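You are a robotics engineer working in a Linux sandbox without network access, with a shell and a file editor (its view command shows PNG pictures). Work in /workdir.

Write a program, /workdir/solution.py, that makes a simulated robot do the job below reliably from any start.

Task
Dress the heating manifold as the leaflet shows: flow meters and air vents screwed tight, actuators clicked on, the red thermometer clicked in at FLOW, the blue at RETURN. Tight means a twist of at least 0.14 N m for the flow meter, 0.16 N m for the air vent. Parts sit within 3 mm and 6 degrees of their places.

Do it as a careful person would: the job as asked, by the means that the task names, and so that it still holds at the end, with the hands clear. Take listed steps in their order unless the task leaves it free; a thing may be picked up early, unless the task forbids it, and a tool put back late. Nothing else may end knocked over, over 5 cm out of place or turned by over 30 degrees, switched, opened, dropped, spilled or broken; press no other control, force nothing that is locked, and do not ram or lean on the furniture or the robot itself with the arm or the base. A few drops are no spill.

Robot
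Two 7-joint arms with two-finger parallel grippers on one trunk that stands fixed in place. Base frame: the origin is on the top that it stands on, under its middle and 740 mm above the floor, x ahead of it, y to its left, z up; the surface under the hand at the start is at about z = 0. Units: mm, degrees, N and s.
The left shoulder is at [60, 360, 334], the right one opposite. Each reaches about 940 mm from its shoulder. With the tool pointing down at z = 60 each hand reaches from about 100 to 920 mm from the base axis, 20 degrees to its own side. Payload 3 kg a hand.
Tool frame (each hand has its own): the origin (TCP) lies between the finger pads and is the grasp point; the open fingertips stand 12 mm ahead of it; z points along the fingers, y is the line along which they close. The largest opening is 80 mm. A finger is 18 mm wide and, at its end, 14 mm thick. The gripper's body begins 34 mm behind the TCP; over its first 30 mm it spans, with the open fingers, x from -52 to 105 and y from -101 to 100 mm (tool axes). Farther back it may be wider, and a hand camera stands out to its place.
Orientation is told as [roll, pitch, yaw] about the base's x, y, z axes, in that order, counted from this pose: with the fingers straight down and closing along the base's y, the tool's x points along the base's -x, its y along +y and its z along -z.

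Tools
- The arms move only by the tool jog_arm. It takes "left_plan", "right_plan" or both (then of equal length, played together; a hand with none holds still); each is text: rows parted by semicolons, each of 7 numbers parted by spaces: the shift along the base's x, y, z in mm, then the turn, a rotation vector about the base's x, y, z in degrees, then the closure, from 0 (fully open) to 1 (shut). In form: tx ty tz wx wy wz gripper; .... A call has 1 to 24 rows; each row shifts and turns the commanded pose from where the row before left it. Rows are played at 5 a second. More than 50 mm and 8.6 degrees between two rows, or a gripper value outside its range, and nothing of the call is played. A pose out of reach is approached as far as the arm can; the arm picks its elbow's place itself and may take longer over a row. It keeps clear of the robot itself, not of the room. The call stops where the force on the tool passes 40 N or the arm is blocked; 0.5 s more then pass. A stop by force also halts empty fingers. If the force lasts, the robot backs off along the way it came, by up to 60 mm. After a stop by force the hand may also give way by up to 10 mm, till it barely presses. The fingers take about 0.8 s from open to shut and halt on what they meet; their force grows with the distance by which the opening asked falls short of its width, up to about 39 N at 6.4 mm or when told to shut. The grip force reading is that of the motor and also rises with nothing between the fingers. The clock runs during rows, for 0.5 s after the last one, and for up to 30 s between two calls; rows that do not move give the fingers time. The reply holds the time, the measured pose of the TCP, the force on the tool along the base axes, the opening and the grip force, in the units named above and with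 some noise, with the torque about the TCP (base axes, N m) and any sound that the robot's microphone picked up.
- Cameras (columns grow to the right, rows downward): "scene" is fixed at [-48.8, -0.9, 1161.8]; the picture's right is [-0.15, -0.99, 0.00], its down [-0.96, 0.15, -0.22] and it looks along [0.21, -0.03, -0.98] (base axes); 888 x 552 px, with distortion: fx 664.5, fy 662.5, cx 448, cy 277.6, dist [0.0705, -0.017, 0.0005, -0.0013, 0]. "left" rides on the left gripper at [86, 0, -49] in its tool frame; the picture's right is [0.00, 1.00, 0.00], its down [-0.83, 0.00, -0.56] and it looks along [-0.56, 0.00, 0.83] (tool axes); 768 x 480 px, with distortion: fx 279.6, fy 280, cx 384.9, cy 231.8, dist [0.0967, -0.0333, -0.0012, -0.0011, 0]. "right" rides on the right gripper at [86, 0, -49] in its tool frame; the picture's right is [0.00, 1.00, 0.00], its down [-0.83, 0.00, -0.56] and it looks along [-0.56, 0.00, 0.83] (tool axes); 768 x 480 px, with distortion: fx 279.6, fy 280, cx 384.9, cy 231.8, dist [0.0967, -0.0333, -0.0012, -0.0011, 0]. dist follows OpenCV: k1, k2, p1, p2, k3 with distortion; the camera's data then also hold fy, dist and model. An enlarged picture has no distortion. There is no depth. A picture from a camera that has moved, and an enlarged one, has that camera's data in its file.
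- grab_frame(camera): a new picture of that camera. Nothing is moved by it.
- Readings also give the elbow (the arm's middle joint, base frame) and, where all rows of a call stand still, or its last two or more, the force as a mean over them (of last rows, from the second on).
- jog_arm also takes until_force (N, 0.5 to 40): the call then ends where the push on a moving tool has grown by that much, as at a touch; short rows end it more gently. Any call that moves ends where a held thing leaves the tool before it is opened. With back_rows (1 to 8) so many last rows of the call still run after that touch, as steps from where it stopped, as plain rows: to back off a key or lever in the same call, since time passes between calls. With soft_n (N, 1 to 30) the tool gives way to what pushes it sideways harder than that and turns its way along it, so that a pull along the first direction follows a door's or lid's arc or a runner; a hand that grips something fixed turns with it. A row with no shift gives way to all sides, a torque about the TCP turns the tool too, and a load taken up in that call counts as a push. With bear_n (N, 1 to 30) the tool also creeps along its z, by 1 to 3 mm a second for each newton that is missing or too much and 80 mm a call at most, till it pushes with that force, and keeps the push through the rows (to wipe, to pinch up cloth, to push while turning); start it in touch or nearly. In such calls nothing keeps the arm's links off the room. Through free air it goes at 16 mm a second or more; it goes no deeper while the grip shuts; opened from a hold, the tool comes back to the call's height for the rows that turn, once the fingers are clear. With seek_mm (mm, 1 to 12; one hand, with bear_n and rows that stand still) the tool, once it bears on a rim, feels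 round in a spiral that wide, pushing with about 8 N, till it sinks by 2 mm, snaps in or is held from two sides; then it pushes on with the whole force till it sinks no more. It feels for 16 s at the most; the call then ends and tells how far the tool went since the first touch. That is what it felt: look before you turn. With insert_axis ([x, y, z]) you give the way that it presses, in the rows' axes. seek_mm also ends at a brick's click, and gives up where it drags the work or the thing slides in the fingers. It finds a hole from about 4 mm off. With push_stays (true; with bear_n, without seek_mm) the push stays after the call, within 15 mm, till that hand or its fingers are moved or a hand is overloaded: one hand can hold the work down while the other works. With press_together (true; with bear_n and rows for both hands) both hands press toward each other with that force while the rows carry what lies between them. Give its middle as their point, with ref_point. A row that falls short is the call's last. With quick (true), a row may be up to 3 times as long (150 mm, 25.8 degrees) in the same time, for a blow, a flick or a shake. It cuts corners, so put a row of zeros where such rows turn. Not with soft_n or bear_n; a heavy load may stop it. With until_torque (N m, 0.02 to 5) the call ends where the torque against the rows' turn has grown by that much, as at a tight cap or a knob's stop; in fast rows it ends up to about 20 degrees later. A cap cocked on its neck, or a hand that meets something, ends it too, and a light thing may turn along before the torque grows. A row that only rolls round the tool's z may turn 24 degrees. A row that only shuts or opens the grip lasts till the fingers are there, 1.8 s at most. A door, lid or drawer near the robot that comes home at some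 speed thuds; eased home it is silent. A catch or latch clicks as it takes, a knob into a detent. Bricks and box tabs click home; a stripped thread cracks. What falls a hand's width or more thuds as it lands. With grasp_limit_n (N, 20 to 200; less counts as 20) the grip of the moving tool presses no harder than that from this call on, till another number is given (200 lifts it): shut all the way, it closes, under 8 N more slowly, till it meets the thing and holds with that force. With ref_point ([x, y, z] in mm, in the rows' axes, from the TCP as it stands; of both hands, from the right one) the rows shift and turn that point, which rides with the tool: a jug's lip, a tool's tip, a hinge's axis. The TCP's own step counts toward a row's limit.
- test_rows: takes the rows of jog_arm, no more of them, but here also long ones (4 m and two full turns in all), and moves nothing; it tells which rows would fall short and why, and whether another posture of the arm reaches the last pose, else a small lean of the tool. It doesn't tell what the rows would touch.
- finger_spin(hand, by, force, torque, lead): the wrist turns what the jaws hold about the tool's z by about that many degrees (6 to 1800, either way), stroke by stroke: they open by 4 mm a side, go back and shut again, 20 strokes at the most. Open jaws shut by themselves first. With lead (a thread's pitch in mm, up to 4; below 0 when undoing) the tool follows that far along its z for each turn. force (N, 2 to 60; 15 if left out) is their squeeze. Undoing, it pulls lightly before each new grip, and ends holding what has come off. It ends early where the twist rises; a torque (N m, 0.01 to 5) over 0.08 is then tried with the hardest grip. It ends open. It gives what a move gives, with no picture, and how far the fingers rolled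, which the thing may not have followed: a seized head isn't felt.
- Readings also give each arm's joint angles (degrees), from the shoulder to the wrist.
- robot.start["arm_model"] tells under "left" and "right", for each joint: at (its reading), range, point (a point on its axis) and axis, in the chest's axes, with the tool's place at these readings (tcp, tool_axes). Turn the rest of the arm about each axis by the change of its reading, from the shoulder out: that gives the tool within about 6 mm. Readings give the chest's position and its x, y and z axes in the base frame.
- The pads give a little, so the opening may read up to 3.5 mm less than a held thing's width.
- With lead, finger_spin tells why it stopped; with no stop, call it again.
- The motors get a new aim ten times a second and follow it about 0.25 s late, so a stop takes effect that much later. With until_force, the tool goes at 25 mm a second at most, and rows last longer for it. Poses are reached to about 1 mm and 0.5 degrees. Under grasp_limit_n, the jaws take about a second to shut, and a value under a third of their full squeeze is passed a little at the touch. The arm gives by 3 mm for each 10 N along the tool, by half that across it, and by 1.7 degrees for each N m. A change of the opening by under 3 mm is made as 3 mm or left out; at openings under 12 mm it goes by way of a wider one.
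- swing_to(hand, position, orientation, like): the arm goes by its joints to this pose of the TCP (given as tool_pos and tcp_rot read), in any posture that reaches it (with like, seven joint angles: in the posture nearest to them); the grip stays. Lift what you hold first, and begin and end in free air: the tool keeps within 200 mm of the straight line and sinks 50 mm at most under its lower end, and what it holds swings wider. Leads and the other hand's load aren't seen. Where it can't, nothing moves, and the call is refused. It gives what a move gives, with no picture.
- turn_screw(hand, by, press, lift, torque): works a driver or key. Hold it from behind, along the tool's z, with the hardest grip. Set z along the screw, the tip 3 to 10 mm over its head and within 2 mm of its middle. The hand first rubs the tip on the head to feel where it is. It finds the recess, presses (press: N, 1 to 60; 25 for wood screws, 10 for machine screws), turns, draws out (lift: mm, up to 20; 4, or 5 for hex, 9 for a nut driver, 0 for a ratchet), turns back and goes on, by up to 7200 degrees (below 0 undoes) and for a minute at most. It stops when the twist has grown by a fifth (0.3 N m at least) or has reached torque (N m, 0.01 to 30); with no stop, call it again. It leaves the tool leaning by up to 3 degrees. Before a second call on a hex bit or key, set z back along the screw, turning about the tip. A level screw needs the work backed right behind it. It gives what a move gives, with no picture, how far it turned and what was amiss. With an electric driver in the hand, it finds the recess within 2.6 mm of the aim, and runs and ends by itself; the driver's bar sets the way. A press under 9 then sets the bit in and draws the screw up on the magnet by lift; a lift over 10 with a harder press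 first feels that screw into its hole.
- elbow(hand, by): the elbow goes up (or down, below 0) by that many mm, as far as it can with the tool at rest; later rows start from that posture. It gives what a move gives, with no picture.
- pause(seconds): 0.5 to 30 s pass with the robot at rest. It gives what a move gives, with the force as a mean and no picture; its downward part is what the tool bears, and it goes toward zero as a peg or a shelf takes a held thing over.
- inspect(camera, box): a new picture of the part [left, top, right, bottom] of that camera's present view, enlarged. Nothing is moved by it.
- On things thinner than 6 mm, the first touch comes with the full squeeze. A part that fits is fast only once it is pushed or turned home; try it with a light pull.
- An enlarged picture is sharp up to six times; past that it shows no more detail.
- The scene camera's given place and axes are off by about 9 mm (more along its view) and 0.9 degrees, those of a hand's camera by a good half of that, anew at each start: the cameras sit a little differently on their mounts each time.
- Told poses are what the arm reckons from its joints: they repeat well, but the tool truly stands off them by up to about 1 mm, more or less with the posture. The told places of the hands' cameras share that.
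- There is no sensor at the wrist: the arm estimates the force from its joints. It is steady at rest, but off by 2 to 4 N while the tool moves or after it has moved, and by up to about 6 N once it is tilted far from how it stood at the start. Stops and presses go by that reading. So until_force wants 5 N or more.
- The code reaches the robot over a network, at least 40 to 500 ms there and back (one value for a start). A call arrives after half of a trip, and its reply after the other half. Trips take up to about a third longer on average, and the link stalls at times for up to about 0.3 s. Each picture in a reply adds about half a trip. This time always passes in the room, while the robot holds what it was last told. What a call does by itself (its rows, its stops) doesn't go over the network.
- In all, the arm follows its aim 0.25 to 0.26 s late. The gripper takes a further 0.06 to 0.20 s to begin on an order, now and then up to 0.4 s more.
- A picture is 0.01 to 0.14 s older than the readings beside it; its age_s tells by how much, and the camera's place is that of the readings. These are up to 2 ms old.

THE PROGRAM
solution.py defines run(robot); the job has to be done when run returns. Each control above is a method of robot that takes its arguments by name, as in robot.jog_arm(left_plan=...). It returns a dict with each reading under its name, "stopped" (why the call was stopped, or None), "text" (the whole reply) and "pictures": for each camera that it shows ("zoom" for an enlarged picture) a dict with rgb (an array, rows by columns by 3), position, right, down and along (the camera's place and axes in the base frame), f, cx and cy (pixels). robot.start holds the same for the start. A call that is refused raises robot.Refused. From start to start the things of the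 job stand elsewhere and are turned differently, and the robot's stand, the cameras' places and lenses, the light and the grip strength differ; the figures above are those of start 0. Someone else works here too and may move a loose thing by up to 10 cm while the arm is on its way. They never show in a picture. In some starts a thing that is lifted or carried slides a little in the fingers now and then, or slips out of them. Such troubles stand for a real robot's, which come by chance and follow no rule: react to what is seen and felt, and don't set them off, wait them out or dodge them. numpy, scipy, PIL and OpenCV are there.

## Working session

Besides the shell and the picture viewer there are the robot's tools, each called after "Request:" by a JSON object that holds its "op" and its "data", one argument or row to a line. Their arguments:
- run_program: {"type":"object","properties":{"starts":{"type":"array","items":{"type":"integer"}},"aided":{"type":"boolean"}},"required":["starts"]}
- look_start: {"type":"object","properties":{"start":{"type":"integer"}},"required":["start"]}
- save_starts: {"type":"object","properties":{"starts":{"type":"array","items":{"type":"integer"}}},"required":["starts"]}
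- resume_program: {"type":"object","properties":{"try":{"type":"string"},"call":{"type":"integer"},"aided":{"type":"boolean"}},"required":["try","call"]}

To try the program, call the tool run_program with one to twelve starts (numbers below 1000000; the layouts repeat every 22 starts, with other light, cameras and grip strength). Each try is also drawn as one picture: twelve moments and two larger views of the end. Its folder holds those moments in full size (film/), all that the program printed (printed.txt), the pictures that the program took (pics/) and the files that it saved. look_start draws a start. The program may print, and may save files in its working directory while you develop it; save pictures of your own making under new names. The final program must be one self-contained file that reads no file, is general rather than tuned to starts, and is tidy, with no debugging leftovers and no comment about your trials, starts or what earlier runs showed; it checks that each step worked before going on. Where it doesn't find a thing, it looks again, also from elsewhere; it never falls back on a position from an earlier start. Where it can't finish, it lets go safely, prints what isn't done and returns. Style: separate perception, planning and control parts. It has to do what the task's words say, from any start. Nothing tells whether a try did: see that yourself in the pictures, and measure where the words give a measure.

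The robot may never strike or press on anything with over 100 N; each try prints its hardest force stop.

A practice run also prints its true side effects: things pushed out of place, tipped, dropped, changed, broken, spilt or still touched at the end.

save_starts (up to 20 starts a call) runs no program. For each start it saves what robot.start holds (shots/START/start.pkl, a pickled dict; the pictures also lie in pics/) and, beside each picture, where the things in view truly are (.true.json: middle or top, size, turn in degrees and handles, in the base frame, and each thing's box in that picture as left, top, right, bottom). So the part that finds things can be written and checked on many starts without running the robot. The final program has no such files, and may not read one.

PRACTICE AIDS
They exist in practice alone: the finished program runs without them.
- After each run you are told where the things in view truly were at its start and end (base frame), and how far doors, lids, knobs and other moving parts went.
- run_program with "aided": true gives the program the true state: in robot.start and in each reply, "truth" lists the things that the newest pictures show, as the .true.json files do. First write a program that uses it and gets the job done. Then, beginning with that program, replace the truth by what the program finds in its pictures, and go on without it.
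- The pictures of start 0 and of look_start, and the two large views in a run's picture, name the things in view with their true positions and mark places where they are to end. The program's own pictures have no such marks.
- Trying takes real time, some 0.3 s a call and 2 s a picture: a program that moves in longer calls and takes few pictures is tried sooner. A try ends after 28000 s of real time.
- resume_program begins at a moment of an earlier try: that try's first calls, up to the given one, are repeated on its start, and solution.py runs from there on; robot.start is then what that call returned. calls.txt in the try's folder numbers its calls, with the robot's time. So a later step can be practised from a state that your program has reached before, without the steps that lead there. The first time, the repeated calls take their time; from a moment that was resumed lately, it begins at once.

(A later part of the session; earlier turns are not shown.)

```bash
cd /workdir && cat src/30_find.py
```

```text
LIKELY, SURE = 0.45, 0.75
IN_PLACE = np.zeros((1, 3))


def colour_match(view, kind, pose, shifts):
    """For each shift of a pose: how well the part's faces have their colours, and how much of them is in sight."""
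    points, colours, areas = kind.skin(pose, view.pose.p, 3.5)
    pixels, seen = view.look(points + shifts[:, None])
    agree = np.take_along_axis(sample(view.colours, pixels), colours[None, :, None], 2)[..., 0]
    weights = seen * areas / np.sqrt(np.bincount(colours, areas))[colours]
    return np.sum(agree * weights, 1) / (weights.sum(1) + 1e-6), seen @ areas / areas.sum()


def edge_hits(view, kind, pose, shifts, tolerance):
    """For each shift of a pose and each point of the part's outline: how clear an edge the picture shows there,
    and whether the point is in sight. Also each point's share of the outline, and the way that it faces."""
    points, tangents = kind.edges(pose, view.pose.p, 3.5)
    pixels, seen = view.look(points + shifts[:, None])
    scale = view.scale(kind.middle(pose))
    blur = max(tolerance * scale, 1.0)
    normals, tones = across(view, points, tangents), view.tones(blur * 0.8)
    over, along = (np.linalg.norm(sample(tones, pixels + way) - sample(tones, pixels - way), axis=2)
                   for way in 1.3 * blur * np.array([normals, normals[:, ::-1] * [1, -1]]))
    flat = pixels[len(shifts) // 2] / scale
    shares = 1 / np.sum(ramp(np.linalg.norm(flat - flat[:, None], axis=2), 3, 0), 1)
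    outward = normals * np.sign(np.sum(normals * (flat - flat.mean(0)), 1, keepdims=True))
    return ramp(over - 2 * along, 0.01, 0.1) * seen, seen, shares, outward


def edge_match(view, kind, pose, shifts, tolerance):
    """For each shift of a pose: how much of the part's outline lies on edges of the picture."""
    hits, seen, shares, _ = edge_hits(view, kind, pose, shifts, tolerance)
    return hits @ shares / (seen @ shares + 1e-6)


def stands_out(view, kind, pose):
    """Whether the picture has edges on all sides of a part. The walls and the leaflet are grey too, but have not."""
    hits, _, shares, outward = edge_hits(view, kind, pose, IN_PLACE, 0.7)
    sides = np.maximum(turns(UP, np.arange(0, 360, 30))[:, :2, 0] @ outward.T, 0) ** 2 * shares
    return np.min(sides @ hits[0] / sides.sum(1)) > 0.12


def likeness(view, kind, pose, shifts=IN_PLACE, tolerance=0.7):
    """For each shift of a pose: how well the picture shows the part there (0 to 1), and how much of it is in sight."""
    colour, in_sight = colour_match(view, kind, pose, shifts)
    return np.sqrt(colour * edge_match(view, kind, pose, shifts, tolerance)), in_sight


def best_views(views, kind, pose, count):
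    """The views that show most of a part, and show it largest."""
    probes = pose(grid([-kind.radius, kind.radius], [-kind.radius, kind.radius], [0.3, 0.9]) * [0.7, 0.7, kind.height])
    merits = []
    for view in views:
        steep = unit(view.pose.p - pose.p)[2]
        merits.append(view.look(probes)[1].mean() ** 3 * view.scale(pose.p) * ramp(steep, 0.2, 0.8))
    return [views[i] for i in np.argsort(merits)[::-1][:count] if merits[i] > 0.25 * max(merits) > 0]


def judge(views, kind, pose, shifts=IN_PLACE, tolerance=0.7):
    """The likeness over several views, for each shift."""
    if not views:
        return np.zeros(len(shifts))
    scores, weights = np.moveaxis([likeness(view, kind, pose, shifts, tolerance) for view in views], 1, 0)
    return np.sum(scores * weights ** 2, 0) / np.maximum(np.sum(weights ** 2, 0), 0.3 * len(views))


def refine(views, shape, pose, spreads, reaches, frame=np.eye(3)):
    """Fits a pose to the pictures. The spreads are those of its shift and its turn, in the axes of frame."""
    middle = pose.at(shape.height / 2)

    def place(numbers):
        return pose.turned(turn(frame @ numbers[3:]), middle).shifted(frame @ numbers[:3])

    return place(fit(lambda numbers: [(view, shape, place(numbers)) for view in views], spreads, reaches))


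def refine_resting(views, kind, pose, manifold, reaches=(2.5, 1.8, 1.2, 0.8)):
    """Fits a part that rests on the ground. Only a thermometer may lean on something at an angle of its own."""
    tilt = kind.settled(angle_between(pose.axis, UP))
    if 20 < tilt < 70:
        return refine(views, kind, pose, (4, 4, 2, 8, 8, 10), reaches)
    fitted = refine(views, kind, pose, (4, 4, 0.4, 0.4, 0.4, 10), reaches)
    return kind.resting(manifold.ground(kind.middle(fitted)), heading_of(fitted.axis), tilt)


def colour_peaks(views, colour, level, size, cells):
    """The cells over which the views agree most on a colour at some height."""
    total, count = np.zeros((2, *cells.shape[:2]), np.float32)
    for view in views:
        pixels, seen = view.look(cells + level * UP)
        total += sample(view.colours, pixels)[..., colour] * seen
        count += seen
    pitch = np.linalg.norm(cells[0, 0] - cells[0, 1])
    share = cv2.GaussianBlur(total / np.maximum(count, 1), (0, 0), 0.75 * size / pitch)
    return cells[(share >= cv2.dilate(share, np.ones((7, 7)))) & (share > 0.08)]


def guesses(views, kind, tilt, mark, manifold, cells):
    """Rough poses of what might be parts of a kind that rest at a tilt."""
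    colour, height, radius = mark
    shifts = grid(*[span(max(8, 0.7 * kind.radius), 2)] * 2, [0])
    poses = [kind.resting(np.zeros(3), heading, tilt) for heading in range(0, 360 if tilt % 180 else 1, 15)]
    for peak in colour_peaks(views, colour, poses[0].at(height)[2], radius, cells):
        placed = [pose.shifted(manifold.ground(peak) - pose.at(height) * [1, 1, 0]) for pose in poses]
        chosen = best_views(views, kind, placed[0], 2)
        if judge(chosen, kind, placed[0], shifts, 2.0).max() < 0.15:
            continue
        scores = np.array([judge(chosen, kind, pose, shifts, 1.5) for pose in placed])
        best = scores.max(1)
        for i in np.argsort(best)[::-1]:
            if best[i] > max(0.3, 0.8 * best.max()) and best[i] >= max(best[i - 1], best[(i + 1) % len(best)]):
                yield placed[i].shifted(shifts[scores[i].argmax()])


def sunk_in(kind, pose, solids):
    """Whether a part would stand inside one of the solids."""
    core = pose(np.outer([kind.marks[0][1], 0.75 * kind.height], UP))
    return any(solid.distance(core).min() < 4 for solid in solids)


def find_parts(views, manifold, kinds, middle, reach, taken):
    """Lists (score, kind, pose) for the loose parts near a place and outside the taken room, the surest first."""
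    xs, ys = (middle[i] + span(reach[i], 3) for i in range(2))
    cells = grid(xs, ys, [0]).reshape(len(xs), len(ys), 3)
    found = []
    lies = [(kind, tilt, mark) for kind in kinds for tilt in (0.0, *kind.tilts) for mark in kind.marks]
    for kind, tilt, mark in lies:
        for pose in guesses(views, kind, tilt, mark, manifold, cells):
            if manifold.on_table(pose.p) and not sunk_in(kind, pose, taken):
                chosen = best_views(views, kind, pose, 4)
                pose = refine_resting(chosen, kind, pose, manifold)
                if not kind.grey or any(stands_out(view, kind, pose) for view in chosen):
                    found.append((float(judge(chosen, kind, pose)[0]), kind, pose))
    kept, taken = [], list(taken)
    for score, kind, pose in sorted(found, key=lambda entry: -entry[0]):
        if score > LIKELY and not sunk_in(kind, pose, taken):
            kept.append((score, kind, pose))
            taken += [solid.moved(pose) for solid in kind.solids]
    return kept


def is_gone(views, kind, pose):
    """Whether the pictures have a good sight of a part's place and do not show it there."""
    clear = [view for view in best_views(views, kind, pose, 3)
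             if likeness(view, kind, pose)[1][0] > 0.9 and view.scale(pose.p) > 0.7]
    shifts = grid(span(3, 1.5), span(3, 1.5), [0])
    return bool(clear) and max(judge([view], kind, pose, shifts).max() for view in clear) < 0.8 * LIKELY


def locate_resting(view, kind, pose, manifold):
    """The exact pose of a part that rests about where it is expected, and how sure that is. A grey part takes on
    the colour of what lights it, so its outline alone may speak for it. That also tells an actuator's ends apart."""
    starts, shifts, fits = [pose], grid(span(6, 1), span(6, 1), [0]), []
    if kind is ACTUATOR:
        starts.append(Pose.along(pose.at(kind.height), -pose.axis))
    for handicap, start in zip((0.0, 0.05), starts):
        start = start.shifted(shifts[judge([view], kind, start, shifts, 1.0).argmax()])
        fitted = refine_resting([view], kind, start, manifold, (2, 1.5, 1, 0.7, 0.5))
        fits.append((edge_match(view, kind, fitted, IN_PLACE, 0.5)[0] - handicap, fitted))
    outline, pose = max(fits, key=lambda entry: entry[0])
    return pose, float(max(judge([view], kind, pose, tolerance=0.5)[0], outline if kind.grey else 0))


def locate_held(view, kind, pose, tool):
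    """The exact pose of a part between the fingers, where it may have slid or swung, and how sure that is.
    A grey part is told by its outline alone, since what lies behind it is often grey as well."""

    def merit(candidate, shifts, tolerance):
        colour = 1.0 if kind.grey else colour_match(view, kind, candidate, shifts)[0]
        slide = np.linalg.norm(kind.middle(candidate) + shifts - kind.middle(pose), axis=1)
        return (np.sqrt(colour) * edge_match(view, kind, candidate, shifts, tolerance)
                - slide / 80 - angle_between(candidate.axis, pose.axis) / 150)

    shifts, starts = grid(span(8, 1), [0], span(11, 1)) @ tool.R.T, []
    for swing in span(20, 5):
        swung = pose.turned(turn(swing * tool.R[:, 1]), tool.p)
        merits = merit(swung, shifts, 0.7)
        starts.append((merits.max(), swung.shifted(shifts[merits.argmax()])))
    starts = [pose] + [start for _, start in sorted(starts, key=lambda entry: -entry[0])[:4]]
    fits = [refine([view], kind, start, (3, 0.7, 3, 0.7, 4, 0.7), (2, 1.5, 1, 0.7, 0.5, 0.4), tool.R)
            for start in starts]
    best = max(fits, key=lambda fitted: merit(fitted, IN_PLACE, 0.3)[0])
    return best, float(edge_match(view, kind, best, IN_PLACE, 0.4)[0])


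def locate_guide(view, shape, pose):
    """The shift over the table that puts a stud, a well or a fitted part where the picture shows it."""
    return refine([view], shape, pose, (1.5, 1.5, 0.1, 0.1, 0.1, 0.1), (2, 1.5, 1, 0.7, 0.5)).p - pose.p


def locate_fitted(view, kind, pose):
    """The pose of a part on its guide, where it may stand too high, and how sure that is."""
    rises = grid([0], [0], np.arange(-2, 16, 0.5))
    pose = pose.shifted(rises[judge([view], kind, pose, rises, 0.5).argmax()])
    pose = refine([view], kind, pose, (0.3, 0.3, 2, 1, 1, 0.1), (1.2, 0.8, 0.6, 0.4))
    return pose, float(judge([view], kind, pose, tolerance=0.5)[0])
```

```bash
cd /workdir && cat src/40_chain.py src/45_world.py
```

```text
# ======================================================================================
# Planning
# ======================================================================================


class Chain:
    """Kinematics of one arm. The first three axes meet in the shoulder, the fifth and sixth in the wrist."""

    MARGIN = 4.0
    EASE = np.array([20, 20, 20, 8, 20, 15, 20])

    def __init__(self, model, chest):
        self.zero = np.array(model["at"], float)
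        self.low, self.high = np.array(model["range"], float).T + [[self.MARGIN], [-self.MARGIN]]
        self.points = chest(model["point"])
        self.axes = unit(np.array(model["axis"]) @ chest.R.T)
        self.tool = chest * Pose(model["tcp"], Rotation.from_matrix(np.transpose(model["tool_axes"])).as_matrix())
        self.shoulder = self.points[0]
        self.neutral = np.array([10.0, -25.0, 0.0, 135.0, 0.0, 80.0, 0.0])

    def skeleton(self, q):
        """The tool's pose, and each joint's point and axis. The arms are mirror images, and so are these axes."""
        R, shift, points, axes = np.eye(3), np.zeros(3), np.empty((7, 3)), np.empty((7, 3))
        for i, change in enumerate(q - self.zero):
            points[i], axes[i] = R @ self.points[i] + shift, R @ self.axes[i]
            R = R @ turn(self.axes[i] * change)
            shift = points[i] - R @ self.points[i]
        return Pose(shift, R) * self.tool, points, axes * np.sign(self.axes[0] @ UP)

    def forward(self, q):
        return self.skeleton(q)[0]

    def _pair(self, i, a, b, branch):
        """Turns of joints i and i + 1 that together take a to b."""
        u, v = self.axes[i], self.axes[i + 1]
        rest = np.sum(a * a, -1) - (b @ u) ** 2 - (a @ v) ** 2
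        between = np.outer(b @ u, u) + np.outer(a @ v, v) + np.outer(branch * np.sqrt(rest), np.cross(u, v))
        return angle_about(u, between, b), angle_about(v, a, between)

    def _postures(self, target, rolls):
        """All postures that reach a pose of the tool with the last joint at one of the given angles."""
        shoulder, elbow, wrist, flange = self.points[[0, 3, 4, 6]]
        roll, hand_branch, arm_branch = grid(rolls, [1, -1], [1, -1]).T
        change = np.zeros((7, len(roll)))
        change[6] = roll - self.zero[6]
        motion = target * self.tool.inverse()
        R = motion.R @ turns(self.axes[6], -change[6])
        upper, lower, reach = shoulder - elbow, wrist - elbow, shoulder - motion(flange) - R @ (wrist - flange)
        with np.errstate(invalid="ignore"):
            cosine = (upper @ upper + lower @ lower - np.sum(reach * reach, 1)) / 2
            opening = np.degrees(np.arccos(cosine / np.linalg.norm(upper) / np.linalg.norm(lower)))
            change[3] = angle_about(self.axes[3], lower, upper) - opening
            unbend = turns(self.axes[3], -change[3])
            change[4:6] = self._pair(4, np.einsum("nij,ni->nj", R, reach), unbend @ upper - lower, hand_branch)
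            R = R @ turns(self.axes[5], -change[5]) @ turns(self.axes[4], -change[4]) @ unbend
            change[0:2] = self._pair(0, np.tile(self.axes[2], (len(R), 1)), R @ self.axes[2], arm_branch)
            twist = turns(self.axes[1], -change[1]) @ turns(self.axes[0], -change[0]) @ R
            change[2] = angle_about(self.axes[2], self.axes[1], twist @ self.axes[1])
            middle = (self.low + self.high) / 2
            q = (self.zero + change.T - middle + 180) % 360 - 180 + middle
            return q[np.all((q >= self.low) & (q <= self.high), 1)]

    def awkwardness(self, q):
        """Grows with the elbow's swing to the side and its nearness to the trunk, with the wrist's twist
        and with the nearness of a joint's limit."""
        first, second, third = map(turns, self.axes[:3], np.atleast_2d(q - self.zero).T)
        elbow = self.shoulder + first @ second @ third @ (self.points[3] - self.shoulder)
        crowded = ramp(TRUNK.distance(elbow), 110, 50).reshape(q.shape[:-1])
        tight = ramp(np.minimum(q - self.low, self.high - q), self.EASE, 0)
        swing = np.abs(q[..., 2]) * ramp(np.abs(q[..., 1]), -1, 10)
        return swing / 60 + 2 * crowded + np.abs(q[..., 4]) / 200 + np.sum(tight ** 2, -1)

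    def solve(self, target, near=None):
        """The easiest posture for a pose of the tool, or the one nearest to a given posture; None if out of reach."""
        rolls = np.arange(self.low[6], self.high[6], 3) if near is None else near[6] + span(45, 3)
        for _ in range(2):
            found = self._postures(target, rolls)
            if not len(found):
                return None
            q = found[np.argmin(self.awkwardness(found) if near is None else np.sum((found - near) ** 2, 1))]
            rolls = q[6] + span(3, 0.125)
        return q


@dataclass(eq=False)
class Part:
    """A part lies loose, is perched on its seat without being home, or is seated. A jammed one would not screw down."""

    kind: Kind
    pose: Pose
    seated: bool = False
    perched: bool = False
    jammed: bool = False

    @property
    def solids(self):
        return [solid.moved(self.pose) for solid in self.kind.solids]

    @property
    def middle(self):
        return self.kind.middle(self.pose)


HAND_POINTS = np.vstack([solid.surface(11) for solid in HAND])


@cache
def finger_points(opening):
    return np.vstack([solid.surface(7) for solid in fingers(opening)])


def hand_points(opening):
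    return np.vstack([HAND_POINTS, finger_points(opening)])


def load_points(kind, pose):
    return pose(np.vstack([solid.surface(7) for solid in kind.solids]))


class Obstacles:
    """A set of solids, and how far points keep from them."""

    FAR = 60.0

    def __init__(self, solids):
        self.solids = solids
        self.p, self.R = (np.array([getattr(solid.pose, name) for solid in solids]) for name in "pR")
        self.half = np.array([solid.half for solid in solids])

    def _bounds(self, points):
        """For each solid, a distance that the points keep from it at least."""
        low, high = points.min(0), points.max(0)
        middle = np.einsum("ij,ijk->ik", (low + high) / 2 - self.p, self.R)
        outside = np.abs(middle) - self.half - (high - low) / 2 @ np.abs(self.R)
        return np.linalg.norm(np.maximum(outside, 0), axis=1)

    def gap(self, points, far=FAR):
        """The least distance between the solids and the points, up to far."""
        bounds, least = self._bounds(points), far
        for i in np.argsort(bounds):
            if bounds[i] >= least:
                break
            least = min(least, self.solids[i].distance(points).min())
        return least

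    def gaps(self, points, radii=0.0):
        """The distance between each solid and balls round the points, up to FAR."""
        gaps = self._bounds(points) - np.max(radii)
        for i in np.flatnonzero(gaps < self.FAR):
            gaps[i] = np.min(self.solids[i].distance(points) - radii)
        return np.minimum(gaps, self.FAR)


class World:
    """Everything that is known to be on the table, and where the arms are."""

    def __init__(self, chains):
        self.chains, self.joints = chains, {}
        self.manifold, self.leaflet, self.parts = None, None, []
        self.surveyed = False
        self.barred = {side: [] for side in HANDS}

    def furniture(self):
        if self.manifold is None:
            return list(STAND)
        leaflet = [solid.moved(self.leaflet) for solid in (Leaflet.SHEET, Leaflet.PROPS)] if self.leaflet else []
        return STAND + self.manifold.solids + leaflet

    def unknown(self):
        """Room that has to stay free until it has been looked at."""
        if self.surveyed:
            return []
        low = Solid.box((-200, 900), (-900, 900), (-50, 90))
        if self.manifold is None:
            return [low, Solid.box((590, 900), (-900, 900), (0, 280)), Solid.box((-200, 900), (-900, -520), (0, 2000))]
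        return [low, Leaflet.ANYWHERE.moved(self.manifold.pose * Leaflet.USUAL)]

    def parked(self, side):
        """A folded posture high above the arm's own base, with the hand's flat side toward the wall."""
        return np.array([-5.0 if side == "left" else 5.0, -45.0, 0.0, 100.0, 0.0, 55.0, -90.0])

    def arm_solids(self, side, margin, parked=False):
        """Rods round an arm's shoulder, its upper arm, its forearm and its hand."""
        tool, points, axes = self.chains[side].skeleton(self.parked(side) if parked else self.joints[side])
        shoulder, elbow, wrist = points[[0, 3, 4]]
        rods = ((shoulder - 80 * axes[1], shoulder + 80 * axes[1], 50), (shoulder, elbow, 70), (elbow, wrist, 62),
                (tool.at(-38), tool.at(-220), 97))
        return [Solid.rod(a - (32 + margin) * unit(b - a), b + (32 + margin) * unit(b - a), radius + margin)
                for a, b, radius in rods]

    def things(self, but=()):
        """The solids of all that stands on the table."""
        fittings = self.manifold.fittings if self.manifold else []
        return (self.furniture() + [Solid.rod(pose.p, pose.at(shape.height), shape.radius) for shape, pose in fittings]
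                + [solid for part in self.parts if part not in but for solid in part.solids])

    def obstacles(self, side, solids, parked=False):
        """What an arm and what its hand have to keep clear of, besides some solids."""
        return (Obstacles(solids + self.arm_solids(other(side), -10, parked) + [BEHIND]),
                Obstacles(solids + self.arm_solids(other(side), 18, parked) + KEEP_OUT))

    def headroom(self, kind, pose):
        """How far a part can be lifted before it comes near the back of the leaflet."""
        behind, aside, _ = self.leaflet.local(load_points(kind, pose)).T
        under = (behind > 8) & (np.abs(aside) < Leaflet.width / 2 + 3)
        return np.min(behind[under] / -self.leaflet.R[2, 0] - 20, initial=np.inf)

    def loose(self, kind):
        return [part for part in self.parts if part.kind is kind and not part.seated]

    def missing(self):
        """The kinds of which not all parts have been found."""
        return [kind for kind in KINDS if sum(part.kind is kind for part in self.parts) < kind.count]


def other(side):
    return HANDS[1 - HANDS.index(side)]


def arm_gaps(chain, q, obstacles):
    """How far the elbow, the forearm and the wrist keep from the obstacles, the table and the robot's trunk."""
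    tool, points, axes = chain.skeleton(q)
    joint, axes, radii = ARM[:, 0], np.vstack([axes, tool.R[:, 1]]), ARM[:, 3]
    balls = points[joint] + ARM[:, 1:2] * axes[joint] + ARM[:, 2:3] * axes[joint + 1]
    forearm = points[3] + np.outer([0, 1 / 6, 1 / 3], points[4] - points[3])
    return np.r_[obstacles.gaps(balls, radii), balls[:, 2] - radii, TRUNK.distance(forearm) - [78, 78, 70]]


class Router:
    """Finds ways for one arm through free air, as postures that are joined by straight lines in joint space."""

    GAP = 15.0

    def __init__(self, world, side, body, shunned=()):
        self.chain, self.body, self.shunned = world.chains[side], body, shunned
        self.for_arm, self.for_hand = world.obstacles(side, world.things() + world.unknown())

    def gaps(self, q):
        """How far the hand and the arm keep from each thing, and the joints from each shunned posture."""
        points = self.chain.forward(q)(self.body)
        return np.r_[self.for_hand.gaps(points), points[:, 2].min(), arm_gaps(self.chain, q, self.for_arm),
                     [np.linalg.norm(q - posture) for posture in self.shunned]]

    def gap(self, q):
        return self.gaps(q).min()

    def _leg(self, a, b):
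        """Postures along a straight leg, closer together where it passes near something; None if it is blocked.
        It may be nearer than GAP to a thing only as it leaves or reaches an end that is so itself."""
        count = int(np.abs(b - a).max() / 3) + 1
        first, final = (np.minimum(gaps, max(gaps.min(), 8)) - 2 for gaps in (self.gaps(a), self.gaps(b)))
        stops, last, least = [], a, np.inf
        for i, q in enumerate(np.linspace(a, b, count + 1)[1:], 1):
            gaps = self.gaps(q)
            if np.any(gaps < np.minimum(first + 1.5 * i, final + 1.5 * (count - i)).clip(max=self.GAP)):
                return None
            least = min(least, gaps.min())
            if i == count or np.abs(q - last)[:6].max() > (60 if least >= Obstacles.FAR else 25):
                stops.append(q)
                last, least = q, np.inf
        return stops

    def _raised(self, q, height):
        """A posture like q with the tool at a height, and drawn in toward the arm's easy reach."""
        tool, shoulder = self.chain.forward(q), self.chain.shoulder
        out = (tool.p - shoulder) * [1, 1, 0]
        reach = np.linalg.norm(out)
        pull = unit(out) * (np.clip(reach, 400, 480) - reach) * ramp(height, 200, 320)
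        return self.chain.solve(tool.shifted(pull + max(0.0, height - tool.p[2]) * UP), q)

    def _simple_ways(self, start, goal):
        ways = [[]]
        for height in (200, 280, 380):
            first, last = self._raised(start, height), self._raised(goal, height)
            ways += [[first], [last], [first, last]]
        ways += [[*way[:1], self.chain.neutral, *way[1:]] for way in ways[::3]]
        return (way for way in ways if all(q is not None and self.gap(q) >= self.GAP for q in way))

    def _explored_ways(self, start, goal):
        """Grows a tree of free legs from either end until the two meet."""
        random, trees = np.random.default_rng(0), ([[start]], [[goal]])
        for i in range(600):
            own, far = trees[i % 2], trees[1 - i % 2]
            aim = random.choice([start, goal, self.chain.neutral]) + random.normal(0, [35, 25, 20, 25, 50, 35, 50])
            path = min(own, key=lambda path: np.linalg.norm(path[-1] - aim))
            q = np.clip(path[-1] + 40 * unit(aim - path[-1]), self.chain.low, self.chain.high)
            if self.gap(q) > 2 * self.GAP and self._leg(path[-1], q):
                own.append([*path, q])
                meeting = min(far, key=lambda path: np.linalg.norm(path[-1] - q))
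                if self._leg(q, meeting[-1]):
                    way = [*path[1:], q, *meeting[:0:-1]]
                    yield way[::-1] if i % 2 else way

    def route(self, start, goal):
        for way in itertools.chain(self._simple_ways(start, goal), self._explored_ways(start, goal)):
            stops = []
            for a, b in itertools.pairwise([start, *way, goal]):
                leg = self._leg(a, b)
                if leg is None:
                    break
                stops += leg
            else:
                return stops
        return None


def camera_over(target, distance, heading, lean):
    """The tool's pose with which its camera looks at a point, leaning from straight down toward a heading."""
    R = turn(heading * UP) @ turn((angle_between(HAND_CAMERA.axis, UP) - lean) * EY) @ TOOL_DOWN
    return Pose(target - R @ HAND_CAMERA.at(distance), R)


def vantages(world, side, target, distance, heading, lean, body):
    """Postures from which a hand camera sees a point, the nearest to the wanted view first."""
    router, found = Router(world, side, body), []
    for swing, tip, back in grid([0, 30, -30, 60, -60, 90, -90], [0, 12, 25], [1, 1.25]):
        tool = camera_over(target, distance * back, heading + swing, lean + tip)
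        found.append((abs(swing) / 60 + tip / 20 + (back - 1) * 3, tool))
    for _, tool in sorted(found, key=lambda entry: entry[0]):
        q = router.chain.solve(tool)
        if q is None or router.chain.awkwardness(q) > 1 or router.gap(q) < 35:
            continue
        if min(solid.first_hit(tool(HAND_CAMERA.p), (target - tool(HAND_CAMERA.p))[None])[0]
               for solid in world.furniture()) > 0.9:
            yield q
```

```bash
cd /workdir && cat src/60_arm.py src/70_crew.py
```

```text
# ======================================================================================
# Control
# ======================================================================================

STILL = np.zeros(6)


class Trouble(Exception):
    """A step did not go as planned. Within the angle, the tool is not to come to that place in the same way again."""

    angle = 0


class OutOfReach(Trouble):
    """An arm cannot get to where it was sent."""

    angle = 12


class Unseen(Trouble):
    """A close look does not show a part."""

    angle = 40


@dataclass
class Load:
    """What a gripper holds: the part, its pose in the tool's frame and its width between the fingers."""

    part: Part
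    held: Pose
    width: float


class Link:
    """Passes calls to the robot, and keeps its newest readings and what it has heard."""

    def __init__(self, robot):
        self.robot = robot
        self.readings, self.heard = dict(robot.start), ""

    def __call__(self, name, **arguments):
        try:
            reply = getattr(self.robot, name)(**arguments)
        except self.robot.Refused as refusal:
            raise Trouble(f"{name} was refused: {refusal}") from None
        if "time" in reply:
            self.readings = reply
            self.heard += "".join(line for line in reply["text"].splitlines() if line.startswith("heard"))
        return reply


class Arm:
    """One arm with its gripper and its camera. Its aim is the pose that it was last told to hold."""

    def __init__(self, link, side):
        self.link, self.side, self.camera = link, side, Camera()
        start = link.robot.start
        chest = Pose(start["chest position"], np.transpose(start["chest axes"]))
        self.chain = Chain(start["arm_model"][side], chest)
        self.aim, self.opening = self.pose, self.width
        self.load, self.manifold = None, None

    def _read(self, name):
        return np.array(self.link.readings[f"{self.side}_{name}"], float)

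    @property
    def pose(self):
        R = Rotation.from_euler("xyz", self._read("tcp_rot"), degrees=True).as_matrix()
        return Pose(self._read("tool_pos"), R @ TOOL_DOWN)

    @property
    def joints(self):
        return self._read("joint angles")

    @property
    def width(self):
        return float(self._read("grip_width"))

    @property
    def twist(self):
        """The torque with which the tool turns a screw in."""
        return float(-self._read("torque") @ self.aim.axis)

    def _plan(self, rows):
        closure = np.clip(1 - self.opening / 80, 0, 1)
        return {f"{self.side}_plan": ";".join(" ".join(f"{value:.3f}" for value in (*row, closure)) for row in rows)}

    def jog(self, rows, **options):
        reply = self.link("jog_arm", **self._plan(rows), **options)
        for row in rows:
            self.aim = Pose(self.aim.p + row[:3], turn(row[3:]) @ self.aim.R)
        if reply["stopped"] or "bear_n" in options or not self.pose.is_near(self.aim, 4, 3):
            self.aim = self.pose
        self._check_load()
        return reply

    def line(self, target, step=30.0, **options):
        """Moves straight toward a pose."""
        offset = self.aim.offset_to(target)
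        count = int(max(np.linalg.norm(offset[:3]) / step, np.linalg.norm(offset[3:]) / 8)) + 1
        return self.jog([offset / count] * min(count, 23) + [STILL], **options)

    def settle(self, target):
        """Moves straight through free air to a pose, as exactly as the arm can."""
        self.line(target)
        if not self.pose.is_near(target, 1.3, 1):
            self.aim = self.pose
            self.line(target)
        if not self.pose.is_near(target, 2, 1.5):
            raise OutOfReach(f"the {self.side} arm does not get to its place")

    def roll(self, angle):
        """Turns the tool about its own axis, the way that tightens a screw if the angle is positive."""
        count = int(abs(angle) / 15) + 1
        self.jog([np.r_[0, 0, 0, self.aim.axis * angle / count]] * count + [STILL])

    def wrench(self, angle):
        """Rolls the way that tightens a screw, and creeps to a halt so that the twist stays on."""
        self.jog([np.r_[0, 0, 0, self.aim.axis * step] for step in [(angle - 6) / 3] * 3 + [1.0] * 6])

    def make_room_to_roll(self, wanted, angles=(0.0,)):
        """Rolls by one of some angles, as nearly as leaves the wrist room; returns the room that it has either way."""
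        room = []
        for way, to_limit in ((-1, self.chain.high[6] - self.joints[6]), (1, self.joints[6] - self.chain.low[6])):
            text = self.link("test_rows", **self._plan([np.r_[0, 0, 0, self.aim.axis * way * 8]] * 24))["text"]
            short = re.search(r"fall short: row (\d+)", text)
            room.append(min(to_limit, 8 * (int(short[1]) - 1.5) if short else 192))
        half = min(wanted, sum(room) / 2)
        allowed = np.clip(angles, half - room[0], room[1] - half)
        self.roll(allowed[np.argmin(np.abs(allowed - angles) + np.abs(allowed) / 20)])
        return half

    def push(self, force, rows=8, **options):
        """Bears straight down with a force."""
        self.jog([STILL] * rows, bear_n=force, insert_axis=[0, 0, -1], **options)

    def spin(self, angle, **options):
        """Turns a screw by strokes, as far as the wrist has room; tells whether something put a stop to it."""
        reply = self.link("finger_spin", hand=self.side, by=round(angle), **options)
        self.aim, self.opening = self.pose, self.width
        if "no room to roll" in reply["text"]:
            self.open(self.width + 10)
            raise OutOfReach(f"the {self.side} wrist has no room to roll")
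        return "stopped: " in reply["text"]

    def swing(self, q, halvings=3):
        """Goes to a posture by the joints. A swing that is refused is made in halves, and a short one by rows."""
        target = self.chain.forward(q)
        rpy = Rotation.from_matrix(target.R @ TOOL_DOWN.T).as_euler("xyz", degrees=True)
        try:
            reply = self.link("swing_to", hand=self.side, position=target.p.round(2).tolist(),
                              orientation=rpy.round(3).tolist(), like=np.round(q, 1).tolist())
            self.aim = target if self.pose.is_near(target, 4, 3) and not reply["stopped"] else self.pose
        except Trouble:
            if halvings and np.abs(q - self.joints).max() > 12:
                self.swing((self.joints + q) / 2, halvings - 1)
                self.swing(q, halvings - 1)
            elif self.pose.is_near(target, 150, 30):
                self.line(target)
        self._check_load()
        if not self.pose.is_near(target, 10, 5):
            raise OutOfReach(f"the {self.side} arm stopped on its way")

    def _check_load(self):
        if self.load and self.width < self.load.width / 2:
            name, self.load = self.load.part.kind.name, None
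            raise Trouble(f"the {name} slipped out of the fingers")

    def grip(self, force=200):
        self.opening = 0.0
        self.jog([STILL] * 2, grasp_limit_n=force)

    def open(self, width):
        self.load, self.opening = None, width
        self.jog([STILL] * 2)

    def set_down(self):
        """Lowers the load onto whatever is below it, and lets go."""
        high = self.aim
        self.line(high.shifted(-high.p[2] * UP), until_force=8)
        self.open(min(80.0, self.width + 12))
        self.line(high)

    def _view(self, picture, screens):
        return View(picture, self.camera, [solid.moved(self.pose) for solid in fingers(self.width)] + screens)

    def picture(self, screens):
        return self._view(self.link("grab_frame", camera=self.side)["pictures"][self.side], screens)

    def close_up(self, point, radius, screens):
        """An enlarged picture of a ball round a point."""
        lens = self._view(self.link.robot.start["pictures"][self.side], [])
        local = (self.pose * HAND_CAMERA * self.camera.error).local(point)
        half = np.minimum(lens.focal[0] * radius / max(local[2], 20) * np.array([1.6, 1]), lens.size / 2)
        middle = np.clip(lens.image(local), half, lens.size - half)
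        box = np.round(np.r_[middle - half, middle + half]).astype(int).tolist()
        return self._view(self.link("inspect", camera=self.side, box=box)["pictures"]["zoom"], screens)


class Crew:
    """The two arms in their world: moving through free air and looking about."""

    SURVEY = {"left": ((235, 330, 18), (-30, 330, 3), (-50, 120, 3), (170, 110, 3)),
              "right": ((235, -480, 18), (-20, -480, 3), (-50, -230, 3), (200, -240, 12))}

    def __init__(self, robot):
        self.link = Link(robot)
        self.arms = {side: Arm(self.link, side) for side in HANDS}
        self.world = World({side: arm.chain for side, arm in self.arms.items()})
        self.doubted, self.swings = [], itertools.cycle((45, -45, 0))

    def note_postures(self):
        self.world.joints = {side: arm.joints for side, arm in self.arms.items()}

    def body(self, arm):
        hand = hand_points(round(arm.width))
        return np.vstack([hand, load_points(arm.load.part.kind, arm.load.held)]) if arm.load else hand

    def travel(self, arm, goal):
        """Goes to a posture through free air. Where the way is blocked, it turns back and takes another."""
        shunned = []
        while len(shunned) < 3:
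            self.note_postures()
            stops = Router(self.world, arm.side, self.body(arm), shunned).route(arm.joints, goal)
            if stops is None:
                break
            try:
                for q in stops:
                    behind = arm.joints
                    arm.swing(q)
                return
            except OutOfReach:
                blocked = arm.joints
            if np.abs(blocked - behind).max() > 3:
                with suppress(OutOfReach):
                    arm.swing(behind)
            if np.abs(blocked - goal).max() < 12:
                break
            shunned.append(blocked + 15 * unit(q - blocked))
        raise OutOfReach(f"the {arm.side} arm finds no free way")

    def park(self, arm):
        goal = self.world.parked(arm.side)
        if np.abs(arm.joints - goal).max() > 8:
            self.travel(arm, goal)

    def screens(self, arm):
        """What may hide things from a hand camera, besides the parts."""
        self.note_postures()
        return self.world.furniture() + self.world.arm_solids(other(arm.side), 18)

    def face(self, arm, target, distance, heading, lean):
        """Brings a hand camera to look at a point; tells whether it got there."""
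        self.note_postures()
        options = vantages(self.world, arm.side, target, distance, heading, lean, self.body(arm))
        for q in itertools.islice(options, 3):
            try:
                self.travel(arm, q)
            except Trouble:
                continue
            arm.jog([STILL])
            return True
        return False

    def take_turn(self, arm):
        """Gives the table to one arm."""
        self.park(self.arms[other(arm.side)])

    def _sweep(self, arm, heading=0):
        """Wide pictures of this arm's half of the table."""
        self.take_turn(arm)
        return [arm.picture(self.screens(arm)) for x, y, lean in self.SURVEY[arm.side]
                if self.face(arm, self.world.manifold.pose([x, y, 0]), 330, heading, lean)]

    def _circle(self, arm, offset=0):
        """Wide and enlarged pictures of the manifold from three sides."""
        wide, close = [], []
        middle, way = self.world.manifold.pose(Manifold.MIDDLE), 1 if arm.side == "right" else -1
        for heading, radius in ((0, 125), (90, 160), (170, 125)):
            if self.face(arm, middle, 250, way * (heading + offset), 24):
                wide.append(arm.picture(self.screens(arm)))
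                close.append(arm.close_up(middle, radius, self.screens(arm)))
        return wide, close

    def _spot_manifold(self):
        """Finds the manifold roughly: in the scene camera, with the arms out of the way if need be, else by hand."""
        scene = View(self.link.robot.start["pictures"]["scene"], Camera())
        learn_table(scene.camera, [scene])
        if manifold := find_manifold([scene]):
            return manifold
        for arm in self.arms.values():
            self.park(arm)
        scene = View(self.link("grab_frame", camera="scene")["pictures"]["scene"], scene.camera)
        if manifold := find_manifold([scene]):
            return manifold
        for arm in self.arms.values():
            self.take_turn(arm)
            if self.face(arm, np.array([350.0, 0, 0]), 450, 0, 20):
                view = arm.picture(self.screens(arm))
                learn_table(arm.camera, [view])
                if manifold := find_manifold([view]):
                    return manifold
        raise Trouble("the manifold is nowhere to be seen")

    def _calibrate(self, arm, wide, close, rough):
        """Calibrates a hand camera; while the result does not match the pictures, more are added from other sides."""
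        arm.manifold = calibrate(arm.camera, wide + close, rough)
        for offset in (35, -35):
            if outline_match(close, arm.manifold) >= 0.7:
                break
            self.take_turn(arm)
            for views, more in zip((wide, close), self._circle(arm, offset)):
                views += more
            arm.manifold = calibrate(arm.camera, wide + close, arm.manifold)

    def survey(self):
        """Finds the manifold, the leaflet and the parts, and calibrates both hand cameras on the manifold."""
        world, wide, close = self.world, {}, {}
        world.manifold = self._spot_manifold()
        for side, arm in self.arms.items():
            sweep, (circle, close[side]) = self._sweep(arm), self._circle(arm)
            wide[side] = sweep + circle
            learn_table(arm.camera, wide[side])
        rough = find_manifold(sum(wide.values(), [])) or world.manifold
        for side, arm in self.arms.items():
            self._calibrate(arm, wide[side], close[side], rough)
        left, right = (arm.manifold.pose for arm in self.arms.values())
        world.manifold = Manifold(flat_pose(*(left.p + right.p)[:2] / 2, heading_of(left.R[:, 0] + right.R[:, 0])))
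        world.leaflet = find_leaflet(sum(wide.values(), []), world.manifold)
        world.surveyed = True
        self._recount([view.behind(world.furniture()) for side in HANDS for view in wide[side] + close[side]])

    def _recount(self, views, middle=None, reach=(385, 730)):
        """Forgets the loose parts that the pictures show to be gone, and notes those that were missing."""
        world = self.world
        middle = world.manifold.pose([75, 52, 0]) if middle is None else middle
        world.parts = [part for part in world.parts if part.seated or not is_gone(views, part.kind, part.pose)]
        for _, kind, pose in find_parts(views, world.manifold, world.missing(), middle, reach, world.things()):
            doubts = sum(part.kind is kind and np.linalg.norm(part.middle - kind.middle(pose)) < 8
                         for part in self.doubted)
            if kind in world.missing() and doubts < 2:
                world.parts.append(Part(kind, pose))

    def doubt(self, part):
        """A close look did not show a part where it was thought to be."""
        self.world.parts.remove(part)
        self.doubted.append(Part(part.kind, part.pose))

    def search_near(self, first, point):
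        """Looks from two sides at the table round a point; if need be from farther off, or with the other arm."""
        point = np.r_[point[:2], 0]
        for arm, distance in itertools.product((first, self.arms[other(first.side)]), (260, 400)):
            self.take_turn(arm)
            heading = heading_of(point - arm.chain.shoulder)
            if views := [arm.picture(self.screens(arm)) for swing in (-45, 45)
                         if self.face(arm, point, distance, heading + swing, 12)]:
                self._recount(views, point, (170, 170))
                return

    def search_everywhere(self):
        """Looks over the whole table, from other sides each time."""
        swing = next(self.swings)
        self._recount([view for arm in self.arms.values()
                       for view in self._sweep(arm, swing) + self._circle(arm, swing)[0]])
```

```bash
cd /workdir && cat src/75_handling.py src/80_job.py
```

```text
class Handling:
    """One move of one part, each step of it checked by sight or by feel."""

    PITCH = 1.5
    # Screwed parts: the grip on their widest brass, its squeeze, and the twist in N m from which they are tight.
    TIGHTENING = {METER: (Grip(24, 25), 40, 0.14), VENT: (Grip(32, 37), 31, 0.16)}

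    def __init__(self, crew, move):
        self.crew, self.world, self.move = crew, crew.world, move
        self.arm, self.part, self.kind = crew.arms[move.side], move.part, move.part.kind
        self.stop, self.pick = move.pick, move.pick.tool

    def run(self):
        move, part = self.move, self.part
        if isinstance(move.grip, Hook):
            return self._drag()
        self._grasp()
        if part.perched and self._holds_fast():
            if move.seat and not part.jammed:
                return self._finish(move.seat, self._as_seen(move.seat.pose))
            self._unscrew()
        self._rise()
        self._approach(move.put)
        return self._fit(move.seat) if move.seat else self._put_down(move.goal)

    def recover(self):
        """After trouble: frees the hand, puts back what it holds and looks for what has moved or fallen."""
        arm, seat, place = self.arm, self.move.seat, self.arm.pose.p
        if arm.opening == 0 and not arm.load:
            arm.open(self.stop.opening)
        if np.linalg.norm((place - self.stop.tool.p)[:2]) < 90 and place[2] < self.stop.hover.p[2] - 3:
            self._rise()
        if arm.load:
            self._approach(self.move.pick)
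            self._lower(self.pick, 10)
            self._let_go(self.part.pose)
            place = self.pick.p
        elif seat and self.part not in self.world.parts and np.linalg.norm((place - seat.pose.p)[:2]) < 50:
            self._approach(self.move.put)
            self._see_on_seat(seat, self._as_seen(seat.pose), fastened=False)
        if not self.part.seated:
            self.crew.search_near(arm, place)

    def _close_up(self, shape, pose, screens=()):
        radius = np.hypot(shape.radius, shape.height / 2) + 12
        around = [solid for part in self.world.parts if np.linalg.norm((part.pose.p - pose.p)[:2]) > 8
                  for solid in part.solids]
        return self.arm.close_up(pose.at(shape.height / 2), radius, [*self.crew.screens(self.arm), *around, *screens])

    def _as_seen(self, pose):
        """A pose on the manifold as this arm and its camera have it."""
        return self.arm.manifold.pose * self.world.manifold.pose.inverse() * pose

    def _approach(self, stop):
        self.stop = stop
        self.crew.travel(self.arm, stop.joints)
        self.arm.settle(stop.hover)

    def _rise(self):
        """Goes straight up. A load that does not follow a moderate pull is let go."""
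        arm = self.arm
        above = Pose([*arm.aim.p[:2], self.stop.hover.p[2]], arm.aim.R)
        if not arm.load:
            arm.line(above)
        elif arm.line(above, until_force=22)["stopped"]:
            arm.open(self.stop.opening)
            arm.line(above)
            raise Trouble(f"the {self.kind.name} does not come up")

    def _lower(self, target, force):
        """Goes down to a pose, unless something is in the way; returns how far short of it the tool stays."""
        reply = self.arm.line(target, until_force=force)
        if "out of reach" in reply["text"] and not reply["stopped"] and not self.arm.pose.is_near(target, 2.5, 2):
            raise OutOfReach(f"the {self.arm.side} arm does not get down to its place")
        return self.arm.pose.p[2] - target.p[2]

    def _see_part(self):
        """Measures where the part rests under the hand; tells whether it is there."""
        part, world, view = self.part, self.world, self._close_up(self.kind, self.part.pose)
        if part.perched:
            pose, score = locate_fitted(view, self.kind, part.pose)
        else:
            pose, score = locate_resting(view, self.kind, part.pose, world.manifold)
            if score < SURE:
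                for rival, _, lie in find_parts([view], world.manifold, [self.kind], part.middle, (24, 24),
                                                world.things([part]))[:1]:
                    if rival > score + 0.1:
                        pose, score = locate_resting(view, self.kind, lie, world.manifold)
        if score > LIKELY:
            part.pose = pose
        return score > LIKELY

    def _reach_for_part(self):
        """Brings the open hand over the part, and aims it anew by what it sees there."""
        arm, part, stop = self.arm, self.part, self.move.pick
        arm.link.heard = ""
        self.crew.take_turn(arm)
        arm.open(stop.opening)
        self._approach(stop)
        planned = Part(self.kind, part.pose)
        if not self._see_part():
            self.crew.doubt(part)
            raise Unseen(f"the {self.kind.name} is not where it was expected")
        if angle_between(planned.pose.axis, part.pose.axis) > 20 or np.linalg.norm(part.middle - planned.middle) > 10:
            raise Trouble(f"the {self.kind.name} lies otherwise than expected")
        swing = np.eye(3) if abs(part.pose.axis[2]) > 0.95 else turn_onto(planned.pose.axis, part.pose.axis)
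        self.pick = stop.tool.turned(swing, planned.middle).shifted(part.middle - planned.middle)
        arm.settle(self.pick.shifted((stop.rise - 8) * UP))

    def _drag(self):
        """Sinks a fingertip into the part as far as it goes, eases off and draws the part along."""
        arm, part = self.arm, self.part
        shift = self.move.goal.p - part.pose.p
        self._reach_for_part()
        if self._lower(self.pick.shifted(-2 * UP), 8) > 5:
            raise OutOfReach(f"the finger does not get into the {self.kind.name}")
        arm.line(arm.pose.shifted(1.5 * UP))
        start = arm.pose.p
        arm.line(arm.aim.shifted(shift), until_force=20)
        drawn = (arm.pose.p - start) * [1, 1, 0]
        part.pose = part.pose.shifted(drawn)
        self._rise()
        if not self._see_part():
            self.world.parts.remove(part)
            raise Trouble(f"the {self.kind.name} did not follow the finger")
        if np.linalg.norm(drawn) < np.linalg.norm(shift) / 2:
            raise OutOfReach(f"the {arm.side} arm cannot draw the {self.kind.name} along")

    def _close_on_part(self):
        arm, grip = self.arm, self.move.grip
        if self._lower(self.pick, 14) > 2.5:
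            raise Trouble(f"the fingers met something on their way to the {self.kind.name}")
        arm.grip()
        if not grip.width - 5 < arm.width < grip.straddle + 3:
            self.world.parts.remove(self.part)
            raise Trouble(f"the fingers did not close on the {self.kind.name}")

    def _grasp(self):
        """Takes the part. One that has pushed the hand up as it turned between the fingers is taken anew, deeper."""
        arm = self.arm
        self._reach_for_part()
        self._close_on_part()
        if arm.pose.p[2] > self.pick.p[2] + 2.5:
            arm.open(min(arm.width + 6, self.stop.opening))
            self._close_on_part()
        self.world.parts.remove(self.part)
        arm.load = Load(self.part, self.move.held, arm.width)

    def _holds_fast(self):
        """Tries with a light pull whether the load has caught on its thread or in its catch."""
        return self.kind not in (COLLAR, RING) and self._lower(self.arm.aim.shifted(10 * UP), 10) < -4

    def _unscrew(self):
        arm, load = self.arm, self.arm.load
        if self.kind in SCREWED:
            arm.open(self.stop.opening)
            arm.make_room_to_roll(90)
            for _ in range(3):
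                if arm.spin(-1800, force=40, lead=-self.PITCH):
                    break
            arm.grip()
            arm.load, self.part.jammed = load, False

    def _see_load(self):
        """Measures how the part sits in the fingers."""
        arm, tool = self.arm, self.arm.pose
        expected = tool * arm.load.held
        pose, score = locate_held(self._close_up(self.kind, expected), self.kind, expected, tool)
        if score < LIKELY:
            raise Trouble(f"the {self.kind.name} does not sit in the fingers as it should")
        arm.load.held = tool.inverse() * pose

    def _tool_for(self, goal, share=1.0):
        """The tool's pose that has the load at a goal and takes out a share of its lean; None if it has no room."""
        tool = self.stop.tool
        pose = tool * self.arm.load.held
        righting = turn(share * turn_vector(turn_onto(pose.axis, goal.axis)))
        tool = tool.turned(righting, pose.p).shifted(goal.p - pose.p)
        hand = tool(hand_points(round(self.arm.width + 4)))
        return tool if min(hand[:, 2].min(), Obstacles(self.world.things()).gap(hand)) > -2 else None

    def _let_go(self, pose):
        self.part.pose = pose
        self.world.parts.append(self.part)
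        self.arm.open(self.stop.opening)
        self._rise()

    def _put_down(self, goal):
        tool, release = self.stop.tool, self.move.grip.release
        if not release:
            self._see_load()
            tool = self._tool_for(goal) or self._tool_for(goal, 0.5) or self._tool_for(goal, 0) or tool
        self.arm.settle(tool.shifted(25 * UP))
        if self._lower(tool.shifted(-0.5 * UP), 12) > 15:
            raise Trouble(f"something is in the way of putting the {self.kind.name} down")
        spot = self.world.manifold.ground(self.kind.middle(goal))
        self.part.perched = False
        self._let_go(self.kind.resting(spot, heading_of(goal.axis), self.kind.settled(release)))
        if not self._see_part():
            self.world.parts.remove(self.part)
            self.crew.search_near(self.arm, self.part.middle)

    def _see_seat(self, seat):
        """The seat's pose as the camera sees it past the load."""
        arm, base = self.arm, self._as_seen(seat.base)
        view = self._close_up(seat.guide, base, [solid.moved(arm.pose * arm.load.held) for solid in self.kind.solids])
        return self._as_seen(seat.pose).shifted(locate_guide(view, seat.guide, base))

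    def _height_over(self, pose):
        return (self.arm.pose * self.arm.load.held).p[2] - pose.p[2]

    def _insert(self, seat, pose):
        """Brings the part over or into its guide; tells whether it passed the rim."""
        arm, tool = self.arm, self._tool_for(pose.shifted(seat.drop * UP))
        if tool is None:
            raise Trouble(f"the {self.kind.name} has slid too far in the fingers")
        above = tool.shifted((seat.mouth - seat.drop + 6) * UP)
        if self._lower(above, 16) > 5:
            return False
        arm.settle(above)
        if seat.drop:
            return self._lower(tool, 16) < 3
        arm.push(8, 14)
        if self._height_over(pose) > seat.mouth - 2.5:
            arm.push(10, seek_mm=4)
        return self._height_over(pose) < seat.mouth - 2.5

    def _click(self):
        """Presses the part home; tells whether it snapped in."""
        for force in (16, 24, 30, 30):
            if "snap" not in self.arm.link.heard:
                self.arm.push(force, soft_n=4)
        return "snap" in self.arm.link.heard

    def _embrace(self, grip, foot):
        """Puts the open fingers squarely round a part that stands on its thread."""
        arm = self.arm
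        arm.open(grip.width + 10)
        tool = Pose(foot + grip.height * UP, turn_onto(arm.aim.axis, -UP) @ arm.aim.R)
        arm.settle(tool.shifted(max(0.0, arm.aim.p[2] - tool.p[2]) * UP))
        self._lower(tool, 10)

    def _run_down(self, pose, height):
        """Spins the part down its thread from a height, until the twist rises."""
        arm = self.arm
        self._embrace(self.move.grip, pose.at(height))
        arm.make_room_to_roll(90)
        if height > 1:
            arm.spin(360 * (height - 0.7) / self.PITCH, force=15, lead=self.PITCH)
        for _ in range(4):
            if arm.spin(480, force=15, lead=self.PITCH, torque=0.25):
                break

    def _tighten(self, pose):
        """Goes on by short strokes, with the fingers across the bar, until the twist that they leave standing
        is that of a tight part; tells whether it came to that. The twist is read against that of the open hand."""
        arm, (grip, squeeze, tight), twists = self.arm, self.TIGHTENING[self.kind], []
        across = angle_about(-UP, arm.aim.R[:, 1], pose.R[:, 0]) % 180
        half = arm.make_room_to_roll(25, np.array([across - 180, across]))
        self._embrace(grip, pose.p)
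        middle = arm.aim.R[:, 0]
        while len(twists) < 16:
            arm.roll(angle_about(-UP, arm.aim.R[:, 0], middle) - half)
            arm.grip(squeeze)
            arm.wrench(2 * half)
            held = arm.twist
            arm.open(grip.width + 10)
            twists.append(held - arm.twist)
            if len(twists) >= 3 and np.mean(twists[-3:]) >= tight and min(twists[-2:]) > tight / 2:
                return True
        return False

    def _see_on_seat(self, seat, pose, fastened):
        """Notes whether the part is on its seat, and whether it is home there."""
        part = self.part
        seen, score = locate_fitted(self._close_up(self.kind, pose), self.kind, pose)
        self.world.parts = [known for known in self.world.parts if known is not part]
        if score > LIKELY:
            home = seen.p[2] - pose.p[2] < (1.2 if self.kind in SCREWED else 2)
            part.seated = home and (fastened or self.kind in (COLLAR, RING))
            part.pose, part.perched = seat.pose if part.seated else seen, not part.seated
            self.world.parts.append(part)

    def _fit(self, seat):
        for _ in range(3):
            self._see_load()
            pose = self._see_seat(seat)
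            self.arm.link.heard = ""
            if self._insert(seat, pose) and (self.kind not in CLICKED or self._click()) or self._holds_fast():
                return self._finish(seat, pose)
            self._rise()
        raise Trouble(f"the {seat.name} does not go on")

    def _finish(self, seat, pose):
        """Screws or presses home a part that has caught, lets go of it and looks whether it is in its place."""
        part = self.part
        if self.kind in SCREWED:
            for height in (np.clip(self._height_over(pose), 0, seat.mouth - 4), 0):
                self._run_down(pose, height)
                if self._tighten(pose):
                    break
            else:
                print(f"The fingers slip on the {seat.name} before it is felt to be tight.")
        elif self.kind in CLICKED:
            self._click()
        self._let_go(seat.pose)
        self._see_on_seat(seat, pose, fastened=True)
        if not part.seated:
            part.jammed = self.kind in SCREWED
            raise Trouble(f"the {seat.name} is not seen home on its place")
# ======================================================================================
# The job
# ======================================================================================


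class Job:
    """Fills the seats one after the other."""

    MOVES_PER_SEAT = 30

    def __init__(self, robot):
        self.crew = Crew(robot)
        self.world, self.agenda, self.failed = self.crew.world, None, []

    def _carry_out(self, move):
        """Makes a move; a pose of the tool at which things go wrong again is avoided from then on."""
        handling = Handling(self.crew, move)
        try:
            handling.run()
        except Trouble as trouble:
            print(f"Trying again: {trouble}.")
            tool = handling.stop.tool
            repeats = sum(np.linalg.norm(tool.p - place) < 15 for place in self.failed)
            if angle := max(trouble.angle, 12 * repeats if repeats > 1 else 0):
                self.world.barred[move.side].append((tool, angle))
            self.failed.append(tool.p)
            self._recover(handling)
            if handling.kind in self.world.missing():
                self.crew.search_everywhere()
        if move.part.seated:
            move.seat.part = move.part

    @staticmethod
    def _recover(handling):
        for _ in range(2):
            try:
                return handling.recover()
            except Trouble as trouble:
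                print(f"Trying again: {trouble}.")
        return handling.recover()

    def _fill(self, seat):
        searches = 0
        for _ in range(self.MOVES_PER_SEAT):
            if move := self.agenda.next_move():
                self._carry_out(move)
                if seat.part:
                    return
            elif searches < 3:
                searches += 1
                self.world.barred, self.failed, self.crew.doubted = {side: [] for side in HANDS}, [], []
                self.crew.search_everywhere()
            else:
                raise Trouble(f"there is no {seat.kind.name} that the arms can get at")
        raise Trouble(f"the {seat.name} could not be fitted")

    def work(self):
        self.crew.survey()
        self.agenda = Agenda(self.world)
        while self.agenda.todo:
            self._fill(self.agenda.todo[0])

    def let_go(self):
        for arm in self.crew.arms.values():
            if arm.load:
                arm.set_down()

    def withdraw(self):
        for arm in self.crew.arms.values():
            self.crew.park(arm)

    def report(self):
        left = [seat.name for seat in self.agenda.todo] if self.agenda else ["everything"]
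        print(f"Not done: {', '.join(left)}." if left else "The manifold is dressed.")


def run(robot):
    job = Job(robot)
    for step in (job.work, job.let_go, job.withdraw):
        try:
            step()
        except Trouble as trouble:
            print(f"Giving up: {trouble}.")
    job.report()
```

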